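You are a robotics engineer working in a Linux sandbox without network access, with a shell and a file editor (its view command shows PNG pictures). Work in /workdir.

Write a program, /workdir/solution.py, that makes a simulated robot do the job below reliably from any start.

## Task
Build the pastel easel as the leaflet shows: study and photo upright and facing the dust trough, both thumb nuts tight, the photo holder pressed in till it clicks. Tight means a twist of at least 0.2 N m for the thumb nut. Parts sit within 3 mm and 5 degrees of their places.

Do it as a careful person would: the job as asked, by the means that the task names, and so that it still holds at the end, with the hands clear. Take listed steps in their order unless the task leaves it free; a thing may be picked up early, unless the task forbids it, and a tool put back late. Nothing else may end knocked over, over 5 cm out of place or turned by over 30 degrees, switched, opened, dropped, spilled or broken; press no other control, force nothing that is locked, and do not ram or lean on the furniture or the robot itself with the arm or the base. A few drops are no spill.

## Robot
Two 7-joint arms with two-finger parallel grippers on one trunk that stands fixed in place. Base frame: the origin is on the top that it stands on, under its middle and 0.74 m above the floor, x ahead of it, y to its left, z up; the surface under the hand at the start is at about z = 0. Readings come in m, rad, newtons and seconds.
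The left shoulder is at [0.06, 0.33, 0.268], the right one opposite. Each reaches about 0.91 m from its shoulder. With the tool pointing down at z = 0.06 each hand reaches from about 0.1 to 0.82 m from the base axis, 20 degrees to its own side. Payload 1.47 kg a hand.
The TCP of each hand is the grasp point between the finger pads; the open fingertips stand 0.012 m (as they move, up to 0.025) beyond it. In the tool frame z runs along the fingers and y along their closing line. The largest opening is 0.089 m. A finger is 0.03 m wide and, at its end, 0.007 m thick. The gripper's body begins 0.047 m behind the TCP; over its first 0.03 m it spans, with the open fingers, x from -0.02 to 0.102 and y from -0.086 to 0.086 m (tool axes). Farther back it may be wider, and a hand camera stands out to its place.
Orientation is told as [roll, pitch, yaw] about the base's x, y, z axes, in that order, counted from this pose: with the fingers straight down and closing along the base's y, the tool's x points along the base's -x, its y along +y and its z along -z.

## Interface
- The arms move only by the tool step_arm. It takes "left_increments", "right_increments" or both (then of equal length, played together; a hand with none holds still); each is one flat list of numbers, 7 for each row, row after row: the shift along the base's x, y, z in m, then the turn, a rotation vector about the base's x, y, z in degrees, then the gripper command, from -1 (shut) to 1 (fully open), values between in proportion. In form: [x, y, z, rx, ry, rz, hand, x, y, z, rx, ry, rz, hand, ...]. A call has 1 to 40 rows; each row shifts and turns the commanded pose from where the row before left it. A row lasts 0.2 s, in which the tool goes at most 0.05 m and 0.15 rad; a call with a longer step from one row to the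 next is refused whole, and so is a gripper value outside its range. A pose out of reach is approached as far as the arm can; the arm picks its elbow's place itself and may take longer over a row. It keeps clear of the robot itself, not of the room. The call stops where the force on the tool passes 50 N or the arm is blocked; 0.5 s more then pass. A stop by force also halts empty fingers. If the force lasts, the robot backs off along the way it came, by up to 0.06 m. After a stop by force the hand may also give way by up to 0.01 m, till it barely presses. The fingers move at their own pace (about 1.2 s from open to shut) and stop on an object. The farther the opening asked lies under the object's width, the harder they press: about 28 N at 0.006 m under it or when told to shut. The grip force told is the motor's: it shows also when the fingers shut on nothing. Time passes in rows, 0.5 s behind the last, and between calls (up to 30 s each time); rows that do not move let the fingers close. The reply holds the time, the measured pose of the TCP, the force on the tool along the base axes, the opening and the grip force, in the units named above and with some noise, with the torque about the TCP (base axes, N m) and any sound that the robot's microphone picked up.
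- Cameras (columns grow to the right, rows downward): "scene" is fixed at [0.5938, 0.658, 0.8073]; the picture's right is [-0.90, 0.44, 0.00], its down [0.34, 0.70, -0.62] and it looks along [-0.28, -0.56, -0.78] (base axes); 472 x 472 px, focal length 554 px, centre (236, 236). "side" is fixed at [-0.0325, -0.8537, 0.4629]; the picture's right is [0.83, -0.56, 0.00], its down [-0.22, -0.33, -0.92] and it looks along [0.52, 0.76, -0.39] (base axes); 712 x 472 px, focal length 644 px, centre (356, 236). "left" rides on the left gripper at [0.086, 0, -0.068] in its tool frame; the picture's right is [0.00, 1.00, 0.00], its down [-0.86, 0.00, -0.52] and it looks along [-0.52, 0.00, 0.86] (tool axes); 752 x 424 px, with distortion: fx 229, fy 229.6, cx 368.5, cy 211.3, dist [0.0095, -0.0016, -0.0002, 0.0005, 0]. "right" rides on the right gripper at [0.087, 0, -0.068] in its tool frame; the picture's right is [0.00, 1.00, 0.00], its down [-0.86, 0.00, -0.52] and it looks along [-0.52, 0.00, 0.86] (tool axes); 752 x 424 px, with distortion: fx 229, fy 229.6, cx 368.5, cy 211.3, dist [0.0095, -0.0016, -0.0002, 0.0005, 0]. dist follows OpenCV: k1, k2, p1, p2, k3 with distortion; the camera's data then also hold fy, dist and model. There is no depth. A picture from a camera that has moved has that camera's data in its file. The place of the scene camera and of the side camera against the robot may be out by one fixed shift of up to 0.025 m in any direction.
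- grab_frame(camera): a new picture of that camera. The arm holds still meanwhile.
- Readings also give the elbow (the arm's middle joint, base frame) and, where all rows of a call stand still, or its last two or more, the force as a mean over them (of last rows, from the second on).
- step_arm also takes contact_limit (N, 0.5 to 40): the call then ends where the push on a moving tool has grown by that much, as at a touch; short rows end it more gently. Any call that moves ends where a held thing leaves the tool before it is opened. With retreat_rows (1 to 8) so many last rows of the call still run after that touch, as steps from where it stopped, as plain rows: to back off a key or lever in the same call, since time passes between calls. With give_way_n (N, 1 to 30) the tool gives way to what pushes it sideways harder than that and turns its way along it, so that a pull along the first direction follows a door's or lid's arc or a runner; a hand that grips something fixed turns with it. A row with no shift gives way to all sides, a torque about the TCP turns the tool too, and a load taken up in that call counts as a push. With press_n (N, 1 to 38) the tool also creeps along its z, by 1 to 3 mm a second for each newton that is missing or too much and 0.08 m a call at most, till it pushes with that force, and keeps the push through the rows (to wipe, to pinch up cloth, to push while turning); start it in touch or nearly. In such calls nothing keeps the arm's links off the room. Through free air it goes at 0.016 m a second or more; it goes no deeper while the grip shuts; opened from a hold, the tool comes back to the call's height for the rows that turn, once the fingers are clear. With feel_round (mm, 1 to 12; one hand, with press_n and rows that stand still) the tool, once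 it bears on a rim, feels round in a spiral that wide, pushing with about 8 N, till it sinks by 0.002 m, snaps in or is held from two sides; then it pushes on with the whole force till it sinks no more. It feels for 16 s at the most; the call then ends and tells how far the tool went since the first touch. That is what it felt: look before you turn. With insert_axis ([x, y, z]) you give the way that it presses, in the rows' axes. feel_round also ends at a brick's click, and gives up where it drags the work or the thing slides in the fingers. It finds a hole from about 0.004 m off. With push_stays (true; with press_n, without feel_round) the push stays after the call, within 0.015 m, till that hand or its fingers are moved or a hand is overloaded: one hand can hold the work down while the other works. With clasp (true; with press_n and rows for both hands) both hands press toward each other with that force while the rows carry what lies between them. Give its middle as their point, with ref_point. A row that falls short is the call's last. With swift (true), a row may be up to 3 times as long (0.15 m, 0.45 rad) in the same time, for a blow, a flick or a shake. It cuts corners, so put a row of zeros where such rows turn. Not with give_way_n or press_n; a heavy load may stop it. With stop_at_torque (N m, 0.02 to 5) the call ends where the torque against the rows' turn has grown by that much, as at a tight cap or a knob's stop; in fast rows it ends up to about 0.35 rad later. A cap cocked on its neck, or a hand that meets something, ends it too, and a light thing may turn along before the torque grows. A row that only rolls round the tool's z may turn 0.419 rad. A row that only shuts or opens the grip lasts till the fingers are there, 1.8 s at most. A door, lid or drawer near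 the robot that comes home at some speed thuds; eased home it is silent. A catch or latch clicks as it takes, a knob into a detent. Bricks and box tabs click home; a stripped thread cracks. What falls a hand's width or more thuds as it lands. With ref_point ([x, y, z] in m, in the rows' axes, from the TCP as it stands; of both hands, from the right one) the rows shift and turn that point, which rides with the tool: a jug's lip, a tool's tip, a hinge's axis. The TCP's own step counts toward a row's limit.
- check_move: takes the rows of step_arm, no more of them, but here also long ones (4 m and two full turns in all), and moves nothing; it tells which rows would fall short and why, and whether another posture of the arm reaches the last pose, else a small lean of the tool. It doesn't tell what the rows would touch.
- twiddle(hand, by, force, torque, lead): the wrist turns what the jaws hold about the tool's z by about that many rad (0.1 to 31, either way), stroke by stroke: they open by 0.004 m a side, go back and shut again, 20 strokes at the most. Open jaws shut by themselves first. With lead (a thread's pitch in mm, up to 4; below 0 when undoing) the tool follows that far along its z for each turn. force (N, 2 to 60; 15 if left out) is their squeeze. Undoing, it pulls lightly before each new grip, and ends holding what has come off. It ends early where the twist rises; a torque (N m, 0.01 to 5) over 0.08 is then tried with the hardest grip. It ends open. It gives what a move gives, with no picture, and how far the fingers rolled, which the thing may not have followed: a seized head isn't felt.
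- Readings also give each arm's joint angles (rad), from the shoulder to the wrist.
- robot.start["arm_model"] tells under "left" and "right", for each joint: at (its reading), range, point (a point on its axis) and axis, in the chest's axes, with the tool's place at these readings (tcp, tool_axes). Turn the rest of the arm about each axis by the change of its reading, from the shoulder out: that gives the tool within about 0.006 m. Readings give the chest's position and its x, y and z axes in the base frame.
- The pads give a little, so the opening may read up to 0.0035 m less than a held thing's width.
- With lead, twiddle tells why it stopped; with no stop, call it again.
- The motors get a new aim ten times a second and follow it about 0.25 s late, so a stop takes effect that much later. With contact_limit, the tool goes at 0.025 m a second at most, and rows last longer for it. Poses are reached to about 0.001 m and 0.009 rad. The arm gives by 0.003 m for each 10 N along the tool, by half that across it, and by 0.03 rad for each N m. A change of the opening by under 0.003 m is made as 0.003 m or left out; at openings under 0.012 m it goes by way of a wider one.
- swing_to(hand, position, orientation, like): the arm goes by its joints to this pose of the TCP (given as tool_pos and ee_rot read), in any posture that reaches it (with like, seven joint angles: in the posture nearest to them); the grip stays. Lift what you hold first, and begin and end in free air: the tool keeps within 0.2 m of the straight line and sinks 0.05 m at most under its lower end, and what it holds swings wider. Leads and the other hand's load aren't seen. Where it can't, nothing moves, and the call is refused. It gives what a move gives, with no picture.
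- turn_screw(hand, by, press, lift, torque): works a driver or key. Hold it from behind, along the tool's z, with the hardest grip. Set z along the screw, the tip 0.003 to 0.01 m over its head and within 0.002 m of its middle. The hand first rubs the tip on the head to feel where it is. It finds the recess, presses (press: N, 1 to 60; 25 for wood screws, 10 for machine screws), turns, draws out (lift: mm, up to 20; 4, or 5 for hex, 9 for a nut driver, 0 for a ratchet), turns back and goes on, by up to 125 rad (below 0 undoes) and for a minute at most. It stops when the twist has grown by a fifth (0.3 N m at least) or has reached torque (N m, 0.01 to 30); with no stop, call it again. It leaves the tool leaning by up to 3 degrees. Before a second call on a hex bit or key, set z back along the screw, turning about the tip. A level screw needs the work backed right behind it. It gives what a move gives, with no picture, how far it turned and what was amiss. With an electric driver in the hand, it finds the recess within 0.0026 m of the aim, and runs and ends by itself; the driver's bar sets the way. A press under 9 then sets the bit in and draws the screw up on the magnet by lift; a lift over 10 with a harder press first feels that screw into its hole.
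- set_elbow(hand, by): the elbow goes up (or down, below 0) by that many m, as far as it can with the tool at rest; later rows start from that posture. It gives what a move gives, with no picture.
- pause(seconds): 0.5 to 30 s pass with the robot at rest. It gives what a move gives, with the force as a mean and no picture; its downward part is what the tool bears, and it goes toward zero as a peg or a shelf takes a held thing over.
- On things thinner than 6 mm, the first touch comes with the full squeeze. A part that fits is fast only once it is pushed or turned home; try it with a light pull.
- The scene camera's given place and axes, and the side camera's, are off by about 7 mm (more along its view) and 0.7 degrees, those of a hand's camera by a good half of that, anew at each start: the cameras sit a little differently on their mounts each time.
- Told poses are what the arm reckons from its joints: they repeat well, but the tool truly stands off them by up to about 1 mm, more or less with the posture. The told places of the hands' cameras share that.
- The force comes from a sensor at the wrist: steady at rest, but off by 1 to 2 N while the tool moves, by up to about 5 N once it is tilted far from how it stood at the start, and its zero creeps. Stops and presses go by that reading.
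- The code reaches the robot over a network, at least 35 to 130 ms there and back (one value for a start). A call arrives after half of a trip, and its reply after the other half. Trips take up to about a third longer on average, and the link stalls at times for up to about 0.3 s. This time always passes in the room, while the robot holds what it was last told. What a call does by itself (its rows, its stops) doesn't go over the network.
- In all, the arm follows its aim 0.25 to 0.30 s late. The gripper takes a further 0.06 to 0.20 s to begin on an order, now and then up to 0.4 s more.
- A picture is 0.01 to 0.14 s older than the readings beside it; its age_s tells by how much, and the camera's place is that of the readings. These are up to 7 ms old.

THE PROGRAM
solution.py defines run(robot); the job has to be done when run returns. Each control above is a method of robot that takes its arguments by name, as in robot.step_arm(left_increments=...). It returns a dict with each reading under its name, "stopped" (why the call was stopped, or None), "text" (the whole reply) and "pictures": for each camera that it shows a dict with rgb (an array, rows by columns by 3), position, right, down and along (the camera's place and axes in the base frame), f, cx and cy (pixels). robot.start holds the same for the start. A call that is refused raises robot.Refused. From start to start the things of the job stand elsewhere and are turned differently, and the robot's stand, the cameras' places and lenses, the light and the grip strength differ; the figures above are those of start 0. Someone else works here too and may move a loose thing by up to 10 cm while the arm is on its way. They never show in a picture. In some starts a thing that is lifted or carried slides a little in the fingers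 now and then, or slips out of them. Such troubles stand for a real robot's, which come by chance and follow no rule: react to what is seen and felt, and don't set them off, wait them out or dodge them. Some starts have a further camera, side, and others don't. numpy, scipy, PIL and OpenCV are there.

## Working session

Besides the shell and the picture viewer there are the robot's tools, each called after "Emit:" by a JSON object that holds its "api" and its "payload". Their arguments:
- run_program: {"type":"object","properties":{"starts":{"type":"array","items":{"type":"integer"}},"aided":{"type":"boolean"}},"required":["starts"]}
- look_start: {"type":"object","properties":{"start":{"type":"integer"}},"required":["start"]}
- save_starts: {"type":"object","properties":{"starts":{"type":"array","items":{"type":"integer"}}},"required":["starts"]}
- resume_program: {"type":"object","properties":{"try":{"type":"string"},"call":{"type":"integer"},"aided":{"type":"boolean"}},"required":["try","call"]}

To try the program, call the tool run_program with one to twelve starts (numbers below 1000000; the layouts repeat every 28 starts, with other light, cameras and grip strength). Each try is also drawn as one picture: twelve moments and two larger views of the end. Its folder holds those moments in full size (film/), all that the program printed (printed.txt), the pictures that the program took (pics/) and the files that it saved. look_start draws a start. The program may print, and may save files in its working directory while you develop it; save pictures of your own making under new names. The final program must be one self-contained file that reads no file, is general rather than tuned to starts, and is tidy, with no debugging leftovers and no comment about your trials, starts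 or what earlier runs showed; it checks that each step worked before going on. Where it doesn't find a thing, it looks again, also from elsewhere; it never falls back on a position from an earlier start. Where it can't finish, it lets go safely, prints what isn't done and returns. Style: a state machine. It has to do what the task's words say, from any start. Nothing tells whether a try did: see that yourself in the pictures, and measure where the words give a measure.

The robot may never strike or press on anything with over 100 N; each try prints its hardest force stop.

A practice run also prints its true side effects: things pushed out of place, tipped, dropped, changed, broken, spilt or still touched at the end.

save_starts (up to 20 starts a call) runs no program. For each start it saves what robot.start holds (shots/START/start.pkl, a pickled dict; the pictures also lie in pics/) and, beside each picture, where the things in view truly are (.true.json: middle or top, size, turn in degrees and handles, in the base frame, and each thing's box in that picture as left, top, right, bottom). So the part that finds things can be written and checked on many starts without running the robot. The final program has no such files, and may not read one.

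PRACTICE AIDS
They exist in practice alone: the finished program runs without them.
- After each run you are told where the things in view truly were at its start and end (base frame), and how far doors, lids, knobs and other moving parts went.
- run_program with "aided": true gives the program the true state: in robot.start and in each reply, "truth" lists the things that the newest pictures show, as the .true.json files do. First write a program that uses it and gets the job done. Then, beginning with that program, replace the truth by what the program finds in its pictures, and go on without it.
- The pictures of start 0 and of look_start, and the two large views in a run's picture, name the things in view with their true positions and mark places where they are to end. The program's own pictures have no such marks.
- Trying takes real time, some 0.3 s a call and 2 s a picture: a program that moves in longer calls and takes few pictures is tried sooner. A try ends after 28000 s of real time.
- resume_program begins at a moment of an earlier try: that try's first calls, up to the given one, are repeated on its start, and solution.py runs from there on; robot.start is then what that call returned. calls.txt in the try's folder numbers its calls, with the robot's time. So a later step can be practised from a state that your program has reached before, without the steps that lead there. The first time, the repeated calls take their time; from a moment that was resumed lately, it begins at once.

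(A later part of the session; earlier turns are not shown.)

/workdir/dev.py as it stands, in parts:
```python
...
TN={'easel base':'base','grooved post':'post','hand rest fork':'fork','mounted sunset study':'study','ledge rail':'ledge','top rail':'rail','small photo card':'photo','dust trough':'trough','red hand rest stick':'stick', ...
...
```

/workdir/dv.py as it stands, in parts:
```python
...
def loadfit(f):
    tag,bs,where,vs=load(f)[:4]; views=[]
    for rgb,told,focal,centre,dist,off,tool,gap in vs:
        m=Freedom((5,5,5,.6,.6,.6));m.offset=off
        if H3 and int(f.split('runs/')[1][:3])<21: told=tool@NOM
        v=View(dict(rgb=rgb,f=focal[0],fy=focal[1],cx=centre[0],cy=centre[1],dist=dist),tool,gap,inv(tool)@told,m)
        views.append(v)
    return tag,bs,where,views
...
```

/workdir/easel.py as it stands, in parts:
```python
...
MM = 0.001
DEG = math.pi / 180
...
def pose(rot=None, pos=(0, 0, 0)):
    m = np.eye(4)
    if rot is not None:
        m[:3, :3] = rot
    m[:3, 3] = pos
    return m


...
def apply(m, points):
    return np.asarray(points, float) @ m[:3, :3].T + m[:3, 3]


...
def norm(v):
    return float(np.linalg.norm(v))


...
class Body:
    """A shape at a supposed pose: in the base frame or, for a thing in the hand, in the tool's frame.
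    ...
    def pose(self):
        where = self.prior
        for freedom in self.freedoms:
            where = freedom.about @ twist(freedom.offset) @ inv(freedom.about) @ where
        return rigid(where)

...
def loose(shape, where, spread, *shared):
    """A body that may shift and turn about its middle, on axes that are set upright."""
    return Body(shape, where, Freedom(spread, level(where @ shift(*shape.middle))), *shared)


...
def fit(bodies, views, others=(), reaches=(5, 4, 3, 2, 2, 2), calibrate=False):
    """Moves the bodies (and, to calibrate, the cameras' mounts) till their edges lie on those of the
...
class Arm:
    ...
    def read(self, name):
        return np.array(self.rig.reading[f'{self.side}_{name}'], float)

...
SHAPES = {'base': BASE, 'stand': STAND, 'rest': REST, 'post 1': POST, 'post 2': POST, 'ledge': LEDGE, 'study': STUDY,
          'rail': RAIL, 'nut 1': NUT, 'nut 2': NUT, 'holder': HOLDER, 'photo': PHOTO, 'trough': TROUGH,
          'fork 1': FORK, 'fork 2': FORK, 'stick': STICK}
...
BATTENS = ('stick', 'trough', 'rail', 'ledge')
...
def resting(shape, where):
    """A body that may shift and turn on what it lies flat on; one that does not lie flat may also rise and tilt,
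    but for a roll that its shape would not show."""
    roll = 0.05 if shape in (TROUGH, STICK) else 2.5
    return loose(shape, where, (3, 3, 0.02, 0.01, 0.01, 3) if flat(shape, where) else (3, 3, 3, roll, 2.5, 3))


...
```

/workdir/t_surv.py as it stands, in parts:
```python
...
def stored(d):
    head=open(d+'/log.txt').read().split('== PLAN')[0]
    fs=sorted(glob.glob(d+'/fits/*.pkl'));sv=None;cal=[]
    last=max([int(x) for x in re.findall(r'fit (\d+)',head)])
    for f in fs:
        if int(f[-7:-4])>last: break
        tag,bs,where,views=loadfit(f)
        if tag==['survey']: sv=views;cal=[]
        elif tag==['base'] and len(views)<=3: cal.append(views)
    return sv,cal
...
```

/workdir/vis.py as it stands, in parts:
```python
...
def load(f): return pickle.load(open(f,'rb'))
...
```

```bash
cd /workdir && cat > feelstat.py <<'E'
import sys,glob,re,collections
import numpy as np
D=collections.defaultdict(list)
for r in sys.argv[1:]:
  for f in sorted(glob.glob(f'runs/{r}_start*/log.txt')):
    L=open(f).read()
    for m in re.finditer(r'== INSERT (\w+)( \d)? call \d+\n(.*?)\[\d+\] == (\w+)',L,re.S):
        aims=re.findall(r'aim (\S+) (\S+) ',m[3]);ok=m[4]!='RECOVER'
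        last=re.findall(r'(?:touch|free) \[(.*?)\]',m[3])
        D[m[1]].append((len(aims),ok,aims[-1] if aims else None,last[-1].split() if last else None,f.split('/')[1][4:].replace('start','')))
for k,v in D.items():
    print(k,'n',len(v),'first try',sum(a==1 and ok for a,ok,*_ in v),'failed',[x[4] for x in v if not x[1]],'others',[(x[0],','.join(x[2])) for x in v if x[1] and x[0]>1])
    e=np.array([x[3] for x in v if x[1]],float);print('     final rel mean',e.mean(0).round(1),'sd',e.std(0).round(1))
E
python feelstat.py 020 021; python - <<'E'
import glob,re,numpy as np,collections
D=collections.defaultdict(list)
for f in glob.glob('/workdir/runs/021_start*/log.txt'):
    for m in re.finditer(r'\] CHECK (\w+)( \d)? (\S+) \[(.*?)\]',open(f).read()): D[m[1]].append([float(m[3]),np.linalg.norm(np.array(m[4].split(),float))])
for k,v in D.items(): v=np.array(v);print(k,len(v),'sup min',np.sort(v[:,0])[:3],'dist max',np.sort(v[:,1])[-3:].round(1))
E
```

```text
post n 48 first try 41 failed [] others [(2, '-1.3,0.0'), (2, '-1.3,0.0'), (4, '-0.7,1.1'), (5, '-0.7,-1.1'), (3, '1.3,0.0'), (2, '-1.3,0.0'), (5, '-0.7,-1.1')]
     final rel mean [ 0.1 -0.1  1.2] sd [0.5 0.3 1. ]
ledge n 26 first try 22 failed ['12', '12'] others [(2, '-2.8,0.0'), (2, '-1.3,0.0')]
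     final rel mean [-0.2 -0.   0.6] sd [0.8 0.5 1.2]
study n 25 first try 22 failed ['13'] others [(3, '1.3,0.0'), (3, '1.3,0.0')]
     final rel mean [-0.1  0.1  0.9] sd [0.6 0.4 0.8]
rail n 23 first try 13 failed [] others [(5, '-0.7,-1.1'), (4, '-0.7,1.1'), (2, '-1.3,0.0'), (5, '-0.7,-1.1'), (5, '-0.7,-1.1'), (5, '-0.7,-1.1'), (4, '-0.7,1.1'), (2, '-1.3,0.0'), (5, '-0.7,-1.1'), (4, '-0.7,1.1')]
     final rel mean [0.1 0.1 1.6] sd [0.7 0.7 0.5]
nut n 47 first try 42 failed ['17'] others [(2, '-1.3,0.0'), (6, '2.1,1.2'), (2, '-1.3,0.0'), (3, '1.3,0.0')]
     final rel mean [0.1 0.2 0. ] sd [0.4 0.5 0.5]
holder n 14 first try 12 failed [] others [(2, '-1.3,0.0'), (5, '-0.7,-1.1')]
     final rel mean [ 0.4 -0.2  6.6] sd [0.7 0.9 1. ]
photo n 14 first try 14 failed [] others []
     final rel mean [-0.2  0.1  1.1] sd [0.4 0.5 1.5]
trough n 15 first try 11 failed ['24'] others [(2, '-1.3,0.0'), (4, '-0.0,2.4'), (3, '1.3,0.0')]
     final rel mean [ 0.   0.  -0.7] sd [0.5 0.5 0.5]
fork n 29 first try 15 failed ['16', '27', '27'] others [(6, '0.6,1.1'), (2, '-1.3,0.0'), (3, '1.3,0.0'), (6, '0.6,1.1'), (3, '1.3,0.0'), (3, '-2.1,-1.2'), (3, '1.3,0.0'), (3, '1.3,0.0'), (3, '1.3,0.0'), (2, '-2.8,0.0'), (2, '-1.3,0.0')]
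     final rel mean [-0.1 -0.1  0.6] sd [0.5 0.7 1.4]
stick n 13 first try 13 failed [] others []
     final rel mean [-0.1  0.   0.3] sd [0.4 0.4 0.8]
post 24 sup min [0.68 0.7  0.73] dist max [1.4 1.6 2. ]
ledge 12 sup min [0.81 0.82 0.83] dist max [1.3 1.3 1.5]
study 12 sup min [0.6  0.74 0.75] dist max [0.7 0.8 1. ]
rail 12 sup min [0.74 0.77 0.78] dist max [1.2 1.4 1.6]
nut 23 sup min [0.63 0.66 0.66] dist max [2.2 2.2 2.4]
holder 10 sup min [0.7  0.72 0.75] dist max [2.1 2.9 3.6]
photo 9 sup min [0.69 0.7  0.77] dist max [1.2 1.3 1.6]
trough 9 sup min [0.88 0.9  0.9 ] dist max [1.1 1.2 1.3]
fork 18 sup min [0.56 0.58 0.6 ] dist max [1.9 2.  2.7]
stick 9 sup min [0.81 0.82 0.86] dist max [1.2 1.3 1.3]
```

```bash
cd /workdir && cat > t_tilt.py <<'E'
"""loose fit of battens in approach views"""
from dev import *
from dv import loadfit,load
import glob
for d in sorted(glob.glob('runs/021_start*'))+sorted(glob.glob('runs/020_start1[78]'))+['runs/020_start21']:
    o=[];done=set()
    for f in sorted(glob.glob(d+'/fits/*.pkl')):
        raw=load(f)
        if len(raw[0])!=1 or raw[0][0] not in BATTENS or len(raw[3])!=2 or raw[0][0] in done: continue
        tag,bs,where,views=loadfit(f);n=tag[0];done.add(n);sh=SHAPES[n];others=[Body(SHAPES[k],w) for k,w in where.items() if k!=n]
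        t=[t for t in raw[4] if TN.get(t['name'])==n]
        a=resting(sh,bs[0][0]);b=loose(sh,bs[0][0],(3,3,3,0.05,2.5,3))
        for x in(a,b): fit([x],views,others,(7,5,4,3,2,2))
        dz=lambda x:(apply(x.pose,sh.middle)[2]-t[0]['centre'][2])/MM if t else np.nan
        o.append(f"{n[:3]} t{t[0]['tilt'] if t else '?'} {a.support:.2f}/{b.support:.2f} p{math.asin(a.pose[2,0])/DEG:.1f}/{math.asin(b.pose[2,0])/DEG:.1f} z{dz(a):.1f}/{dz(b):.1f}")
    print(d[5:].replace('_start',':'),' | '.join(o),flush=True)
E
python t_tilt.py
```

```text
021:16 led t0 0.79/0.80 p-0.0/0.1 z-0.0/-0.9 | rai t0 0.85/0.85 p0.0/-0.1 z-0.0/-0.0 | tro t0 0.83/0.84 p0.0/0.3 z-0.0/-1.1 | sti t13 0.88/0.88 p0.0/0.2 z-0.0/-0.4
021:17 led t4 0.83/0.76 p-4.1/-4.1 z-1.2/-1.2 | rai t0 0.83/0.83 p-0.0/0.0 z-0.0/-0.1 | tro t0 0.75/0.76 p0.0/0.5 z-0.0/-1.5 | sti t13 0.84/0.85 p0.0/0.1 z-0.0/-0.9
021:18 led t2 0.74/0.84 p-0.0/-1.5 z-3.0/-1.4 | rai t0 0.88/0.88 p0.0/0.1 z0.0/0.0 | tro t0 0.81/0.85 p0.0/0.5 z0.0/-1.0 | sti t14 0.83/0.83 p-0.0/0.1 z-0.0/-0.5
021:19 led t0 0.88/0.89 p-0.0/-0.3 z-0.0/-0.7 | rai t0 0.87/0.87 p-0.0/0.0 z0.0/0.3 | tro t0 0.83/0.82 p-0.0/0.4 z-0.0/-0.7 | sti t13 0.76/0.77 p-0.0/-0.1 z-0.0/-0.8
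021:20 led t0 0.78/0.80 p-0.0/-0.0 z-0.0/-0.8 | rai t0 0.83/0.84 p0.0/0.3 z-0.0/-0.1
021:21 led t5 0.87/0.85 p5.3/5.3 z-1.3/-1.4 | rai t0 0.90/0.90 p-0.0/-0.1 z0.0/0.2 | tro t0 0.83/0.86 p0.0/0.3 z-0.0/-1.3 | sti t13 0.88/0.88 p-0.0/-0.1 z-0.0/-0.8
021:22 led t0 0.85/0.86 p0.0/-0.0 z-0.0/-1.0 | rai t0 0.88/0.88 p0.0/0.1 z-0.0/0.2 | tro t0 0.79/0.81 p0.0/0.5 z-0.0/-1.5 | sti t13 0.85/0.86 p0.0/0.3 z-0.0/-0.6
021:23 led t0 0.83/0.83 p0.0/-0.1 z-0.0/-0.5 | rai t0 0.86/0.86 p-0.0/-0.1 z0.0/0.3
021:24 led t0 0.75/0.77 p0.0/0.2 z-0.0/-1.1 | rai t0 0.78/0.78 p-0.0/0.2 z0.0/0.3 | tro t0 0.83/0.84 p-0.0/-0.6 z0.0/0.1 | sti t13 0.77/0.78 p0.0/-0.3 z-0.0/-1.1
021:25 led t0 0.88/0.82 p-0.1/-0.0 z-0.9/-0.7 | rai t0 0.81/0.81 p-0.0/-0.1 z-0.0/-0.0 | tro t0 0.75/0.79 p-0.0/-0.7 z-0.0/-1.2 | sti t13 0.81/0.81 p-0.0/-0.1 z-0.0/-0.7
021:26 led t0 0.87/0.87 p0.0/0.2 z0.0/-1.5 | rai t0 0.82/0.82 p-0.0/-0.3 z0.0/-0.0
021:27 led t0 0.84/0.86 p0.0/0.4 z-0.0/-1.3 | rai t0 0.88/0.88 p0.0/0.1 z0.0/0.2 | tro t0 0.81/0.86 p0.0/0.4 z-0.0/-1.2 | sti t13 0.91/0.91 p0.1/0.1 z-0.5/-0.5
020:17 led t4 0.83/0.76 p-4.0/-4.0 z-1.4/-1.5 | rai t0 0.85/0.85 p-0.1/-0.1 z-0.4/-0.4 | tro t0 0.71/0.71 p0.1/0.1 z-2.3/-2.3
020:18 led t2 0.89/0.84 p-1.7/-1.7 z-3.7/-3.9 | rai t0 0.89/0.89 p-0.0/-0.0 z-2.7/-2.7
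020:21 led t5 0.87/0.84 p5.4/5.4 z-5.5/-5.6 | rai t0 0.91/0.91 p0.1/0.1 z-3.9/-3.9
```

```bash
cd /workdir && wc -l src/*.py dev.py && cat solution.py
```

```text
   226 src/a_geom.py
    69 src/b_parts.py
   243 src/c_fit.py
   166 src/d_find.py
   243 src/e_arm.py
   187 src/f_scene.py
   152 src/g_steps.py
   677 src/h_job.py
   120 dev.py
  2083 total
import sys; sys.path.insert(0,'/workdir')
import dev
def run(robot):
    dev.main(robot)
```

```bash
cd /workdir && cat src/a_geom.py src/b_parts.py
```

```text
import contextlib
import dataclasses
import enum
import functools
import itertools
import math
import re

import cv2
import numpy as np
from scipy.ndimage import distance_transform_edt, maximum_filter, minimum_filter
from scipy.spatial.transform import Rotation

MM = 0.001
DEG = math.pi / 180
X, Y, Z = np.eye(3)


# ---------------------------------------------------------------- poses (4 x 4 matrices)

def pose(rot=None, pos=(0, 0, 0)):
    m = np.eye(4)
    if rot is not None:
        m[:3, :3] = rot
    m[:3, 3] = pos
    return m


def shift(x=0.0, y=0.0, z=0.0):
    return pose(None, (x, y, z))


def turn(axis, angle):
    return pose(cv2.Rodrigues(np.asarray(axis, float) * angle)[0])


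def at(x, y, z, yaw=0):
    """An upright pose from mm and degrees."""
    return shift(x * MM, y * MM, z * MM) @ turn(Z, yaw * DEG)


def twist(d):
    """The pose made of the shift d[:3] and the rotation vector d[3:]."""
    return pose(cv2.Rodrigues(np.asarray(d[3:], float))[0], d[:3])


def inv(m):
    return pose(m[:3, :3].T, -m[:3, :3].T @ m[:3, 3])


def rigid(m):
    """The pose without the rounding errors that build up in its axes."""
    return pose(Rotation.from_matrix(m[:3, :3]).as_matrix(), m[:3, 3])


def apply(m, points):
    return np.asarray(points, float) @ m[:3, :3].T + m[:3, 3]


def rotvec(rot):
    return Rotation.from_matrix(rot[:3, :3]).as_rotvec()


def norm(v):
    return float(np.linalg.norm(v))


def unit(v):
    return v / np.maximum(np.linalg.norm(v, axis=-1, keepdims=True), 1e-12)


def wrap(angle):
    return (angle + math.pi) % (2 * math.pi) - math.pi


def heading(m):
    """The direction of a pose's x axis on the table."""
    return math.atan2(m[1, 0], m[0, 0])


def level(m):
    """The pose set upright at the same place and heading."""
    return shift(*m[:3, 3]) @ turn(Z, heading(m))


def apart(a, b):
    """Distance and angle between two poses."""
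    return norm(a[:3, 3] - b[:3, 3]), norm(rotvec(a[:3, :3] @ b[:3, :3].T))


def between(a, b, t):
    """The pose at the fraction t of the straight way from a to b."""
    rot = turn(rotvec(b[:3, :3] @ a[:3, :3].T), t)[:3, :3] @ a[:3, :3]
    return pose(rot, a[:3, 3] + t * (b[:3, 3] - a[:3, 3]))


# ---------------------------------------------------------------- shapes

def block(x, y, z):
    """A box from three extents in mm; a single number is a width about zero."""
    return np.array([(-e / 2, e / 2) if np.isscalar(e) else e for e in (x, y, z)], float).T * MM


def inside(points, boxes):
    hit = np.zeros(points.shape[:-1], bool)
    for lo, hi in boxes:
        hit |= ((points > lo) & (points < hi)).all(-1)
    return hit


def wire(box, step):
    """Points along the twelve edges of a box."""
    lines = []
    for k in range(3):
        axes = [box[:, 0], box[:, 1], box[:, 2]]
        axes[k] = np.linspace(*box[:, k], 2 + int((box[1, k] - box[0, k]) / step))
        lines.append(np.stack(np.meshgrid(*axes), -1).reshape(-1, 3))
    return np.unique(np.concatenate(lines), axis=0)


def grid(box, step):
    """Points all through a box."""
    return np.stack(np.meshgrid(*(np.linspace(a, b, 2 + int((b - a) / step)) for a, b in box.T)), -1).reshape(-1, 3)


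class Shape:
    """A rigid thing made of blocks, less holes, plus rods (axis, from, to, radius in mm) on its own axes."""

    def __init__(self, blocks=(), holes=(), rods=(), seen=True):
        self.blocks, self.holes = list(blocks), list(holes)
        self.rods = [(axis, a * MM, b * MM, r * MM) for axis, a, b, r in rods]
        self.hull = list(self.blocks)
        for axis, a, b, r in self.rods:
            box = np.array([[-r] * 3, [r] * 3])
            box[:, axis] = a, b
            self.hull.append(box)
        self.lo = np.min([b[0] for b in self.hull], 0)
        self.hi = np.max([b[1] for b in self.hull], 0)
        self.middle = (self.lo + self.hi) / 2
        self.radius = norm(self.hi - self.middle)
        self.wire = np.concatenate([wire(box, 4 * MM) for box in self.hull])
        self.coarse = np.concatenate([wire(box, 20 * MM) for box in self.hull])
        self.bulk = np.concatenate([grid(box, 15 * MM) for box in self.hull])
        rows = []
        if seen:
            rows += [row for box in self.blocks for row in self._box_edges(box, False)]
            rows += [row for box in self.holes for row in self._box_edges(box, True)]
            rows += [row for rod in self.rods for row in self._rims(*rod)]
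        self.edges = np.array(rows).reshape(-1, 5, 3)

    def _box_edges(self, box, is_hole):
        """Samples of the box's edges that are ridges of the whole solid, each as: point, tangent,
        the ways across the two faces that meet there, and the way to the darker side (or zero)."""
        size = box[1] - box[0]
        for k, (i, j) in enumerate(((1, 2), (0, 2), (0, 1))):
            count = int(np.clip(size[k] / (2.0 * MM), 1, 6 + size[k] / (9 * MM)))
            ei, ej = np.eye(3)[i], np.eye(3)[j]
            for si, sj, t in itertools.product((0, 1), (0, 1), range(count)):
                p = np.empty(3)
                p[i], p[j] = box[si, i], box[sj, j]
                p[k] = box[0, k] + size[k] * (t + 0.9) / (count + 0.8)
                corners = np.array([a * ei + b * ej for a in (-1, 1) for b in (-1, 1)])
                probes = p + 0.05 * MM * corners
                solid = inside(probes, self.blocks) & ~inside(probes, self.holes)
                if solid.sum() == 1:
                    way = corners[solid][0]
                    dark = np.zeros(3)
                    if is_hole:
                        dark = (1 - 2 * si) * ei * (way[i] != 1 - 2 * si) + (1 - 2 * sj) * ej * (way[j] != 1 - 2 * sj)
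                    yield p, np.eye(3)[k], ei * way[i] * size[i], ej * way[j] * size[j], dark

    def _rims(self, axis, a, b, r):
        e, u, v = np.roll(np.eye(3), -axis, 0)
        count = int(np.clip(r / (0.35 * MM), 8, 32))
        for (end, other), angle in itertools.product(((a, b), (b, a)), np.arange(count) * 2 * math.pi / count):
            out = u * math.cos(angle) + v * math.sin(angle)
            p = e * end + out * r
            if not self.holds(p + 0.05 * MM * (out + e * np.sign(end - other))):
                yield p, np.cross(e, out), -2 * r * out, e * (other - end), np.zeros(3)

    def holds(self, p):
        in_rod = any(a < p[axis] < b and norm(np.delete(p, axis)) < r for axis, a, b, r in self.rods)
        return in_rod or bool(inside(p, self.blocks))

    def outline(self, eye):
        """The edge samples, and the sides of the rods as seen from eye (own frame)."""
        rows = [self.edges]
        for axis, a, b, r in self.rods:
            e = np.eye(3)[axis]
            toward = eye * (1 - e)
            c = min(r / max(norm(toward), 1e-6), 1.0)
            count = int(np.clip((b - a) / (2.0 * MM), 1, 6 + (b - a) / (9 * MM)))
            for side in (-1, 1):
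                out = unit(toward) * c + side * np.cross(e, unit(toward)) * math.sqrt(1 - c * c)
                row = np.zeros((count, 5, 3))
                row[:, 0] = out * r + e * (a + (b - a) * (np.arange(count)[:, None] + 0.9) / (count + 0.8))
                row[:, 1] = e
                rows.append(row)
        return np.concatenate(rows)

    def hides(self, points, eye, grow):
        """Which points (own frame) the shape, grown by so much, hides from eye."""
        ray = eye - points
        ray = np.where(np.abs(ray) < 1e-9, 1e-9, ray)
        hidden = np.zeros(len(points), bool)
        for lo, hi in self.blocks:
            t0, t1 = (lo - grow - points) / ray, (hi + grow - points) / ray
            near, far = np.minimum(t0, t1).max(1), np.maximum(t0, t1).min(1)
            hidden |= (far > np.maximum(near, 0)) & (near < 1)
        for axis, a, b, r in self.rods:
            p, d = np.delete(points, axis, 1), np.delete(ray, axis, 1)
            dd, pd = (d * d).sum(1), (p * d).sum(1)
            root = np.sqrt(np.maximum(pd * pd - dd * ((p * p).sum(1) - (r + grow) ** 2), 0))
            t0, t1 = (a - grow - points[:, axis]) / ray[:, axis], (b + grow - points[:, axis]) / ray[:, axis]
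            near = np.maximum((-pd - root) / dd, np.minimum(t0, t1))
            far = np.minimum((-pd + root) / dd, np.maximum(t0, t1))
            hidden |= (far > np.maximum(near, 0)) & (near < 1)
        return hidden

    def distance(self, points):
        """Distance of points (own frame) from the shape's hull; below zero inside."""
        best = np.full(len(points), np.inf)
        for lo, hi in self.hull:
            d = np.maximum(lo - points, points - hi)
            best = np.minimum(best, np.linalg.norm(np.maximum(d, 0), axis=1) + np.minimum(d.max(1), 0))
        return best


# ---------------------------------------------------------------- the kit (mm; z up from each thing's foot)

def span(middle, width):
    return middle - width / 2, middle + width / 2


BASE_TOP, REST_TOP, STAND_TOP = 30, 12, 26
POST_X, FRAME_Y, FORK_X, FORK_Y, TROUGH_Y = 102, 35, 125, -55, -8
POST_FOOT, POST_TOP, STUD_TOP, RAIL_TOP, NUT_TRAVEL = 10, 179, 206, 193, 7

BASE = Shape([block(300, 160, (0, BASE_TOP))],
             [block(span(s * POST_X, 17), span(FRAME_Y, 19), (6, BASE_TOP)) for s in (-1, 1)]
             + [block(span(s * FORK_X, 11), span(FORK_Y, 19), (6, BASE_TOP)) for s in (-1, 1)]
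             + [block(172, span(TROUGH_Y, 34), (25, BASE_TOP))])
POST = Shape([block(26, 28, (20, 169)), block(16, 18, (0, 20))], [block((6, 13), 6.2, (20, 169))], [(2, 169, 196, 2.9)])
LEDGE = Shape([block(177, 22, (0, 28)), block(190, 5, (0, 28))])
STUDY = Shape([block(190, 4.7, (0, 120))])
RAIL = Shape([block(244, 28, (0, 14))],
             [block(span(s * POST_X, 7.4), 7.4, (0, 14)) for s in (-1, 1)] + [block(10, 10, (0, 14))])
NUT = Shape(rods=[(2, 4.4, 14, 12.85), (2, 0, 4.4, 7)])
HOLDER = Shape([block(32, 16, (11, 33)), block(9, 9, (0, 11))], [block(32, 2.8, (18, 33))])
PHOTO = Shape([block(87, 2.2, (0, 60))])
TROUGH = Shape([block(170, 32, (0, 22))])
FORK = Shape([block(16, 26, (16, 72)), block(10, 18, (0, 16))], [block(16, 14, (61, 72))])
STICK = Shape(rods=[(0, -140, 140, 6)])
STAND = Shape([block(214, 180, (0, STAND_TOP))], [block(span(60, 11), span(-17.5, 11), (10, STAND_TOP))])
REST = Shape([block(210, span(s * 55, 18), (0, REST_TOP)) for s in (-1, 1)])

ARM_ERROR = 0.4 * MM
EDGE_ERROR = 0.8
LEAST_SUPPORT = 0.38
CLEAR_SUPPORT = {BASE: 0.42, STUDY: 0.3, NUT: 0.35, PHOTO: 0.4, FORK: 0.45}
DOWN = pose(np.diag([-1.0, 1.0, -1.0]))
FULL_GAP = 0.0888
FINGER_HALF = 15.5


def fingertip(gap):
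    """How far the fingertips stand beyond the TCP at an opening."""
    return -0.0301 + math.sqrt(0.055 ** 2 - (min(gap, FULL_GAP) / 2 - 0.0088) ** 2)


def both_sides(x, y, z):
    return [block(x, y, z), block(x, (-y[1], -y[0]), z)]


@functools.lru_cache(maxsize=None)
def finger_shape(gap_mm):
    """What the hand hides from its own camera (tool frame)."""
    g, tip = gap_mm / 2, fingertip(gap_mm * MM) / MM
    return Shape(both_sides(34, (g - 0.5, g + 10), (tip - 62, tip + 1.5))
                 + both_sides(30, (g + 2, g + 20), (tip - 62, tip - 22))
                 + both_sides(44, (g - 1, g + 44), (-100, tip - 48)) + [block(50, 120, (-100, -44))], seen=False)


@functools.lru_cache(maxsize=None)
def hand_shape(gap_mm):
    """The room that the hand takes (tool frame): fingers, knuckles, body, wrist, and what is mounted on it."""
    g, tip = gap_mm / 2, fingertip(gap_mm * MM) / MM
    knuckle_y, knuckle_z = np.interp(gap_mm, (0, 31, 89), (53, 67, 87)), np.interp(gap_mm, (0, 31, 89), (-38, -42, -66))
    return Shape(both_sides(31, (g, g + 7), (tip - 12, tip)) + both_sides(31, (g, g + 14), (tip - 30, tip - 12))
                 + both_sides(31, (g, g + 22), (-50, tip - 30))
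                 + both_sides(18, (g, (g + 22 + knuckle_y) / 2), (-80, tip - 40))
                 + both_sides(18, (g, knuckle_y), (knuckle_z - 20, knuckle_z + 10))
                 + [block((-24, 30), 106, (-85, -45)), block(72, 104, (-150, -85)), block(76, 110, (-182, -150)),
                    block(84, 84, (-290, -182)), block((-58, -30), 36, (-119, -80)),
                    block((72, 107), 30, (-96, -58)), block((35, 85), 12, (-126, -84))], seen=False)
```

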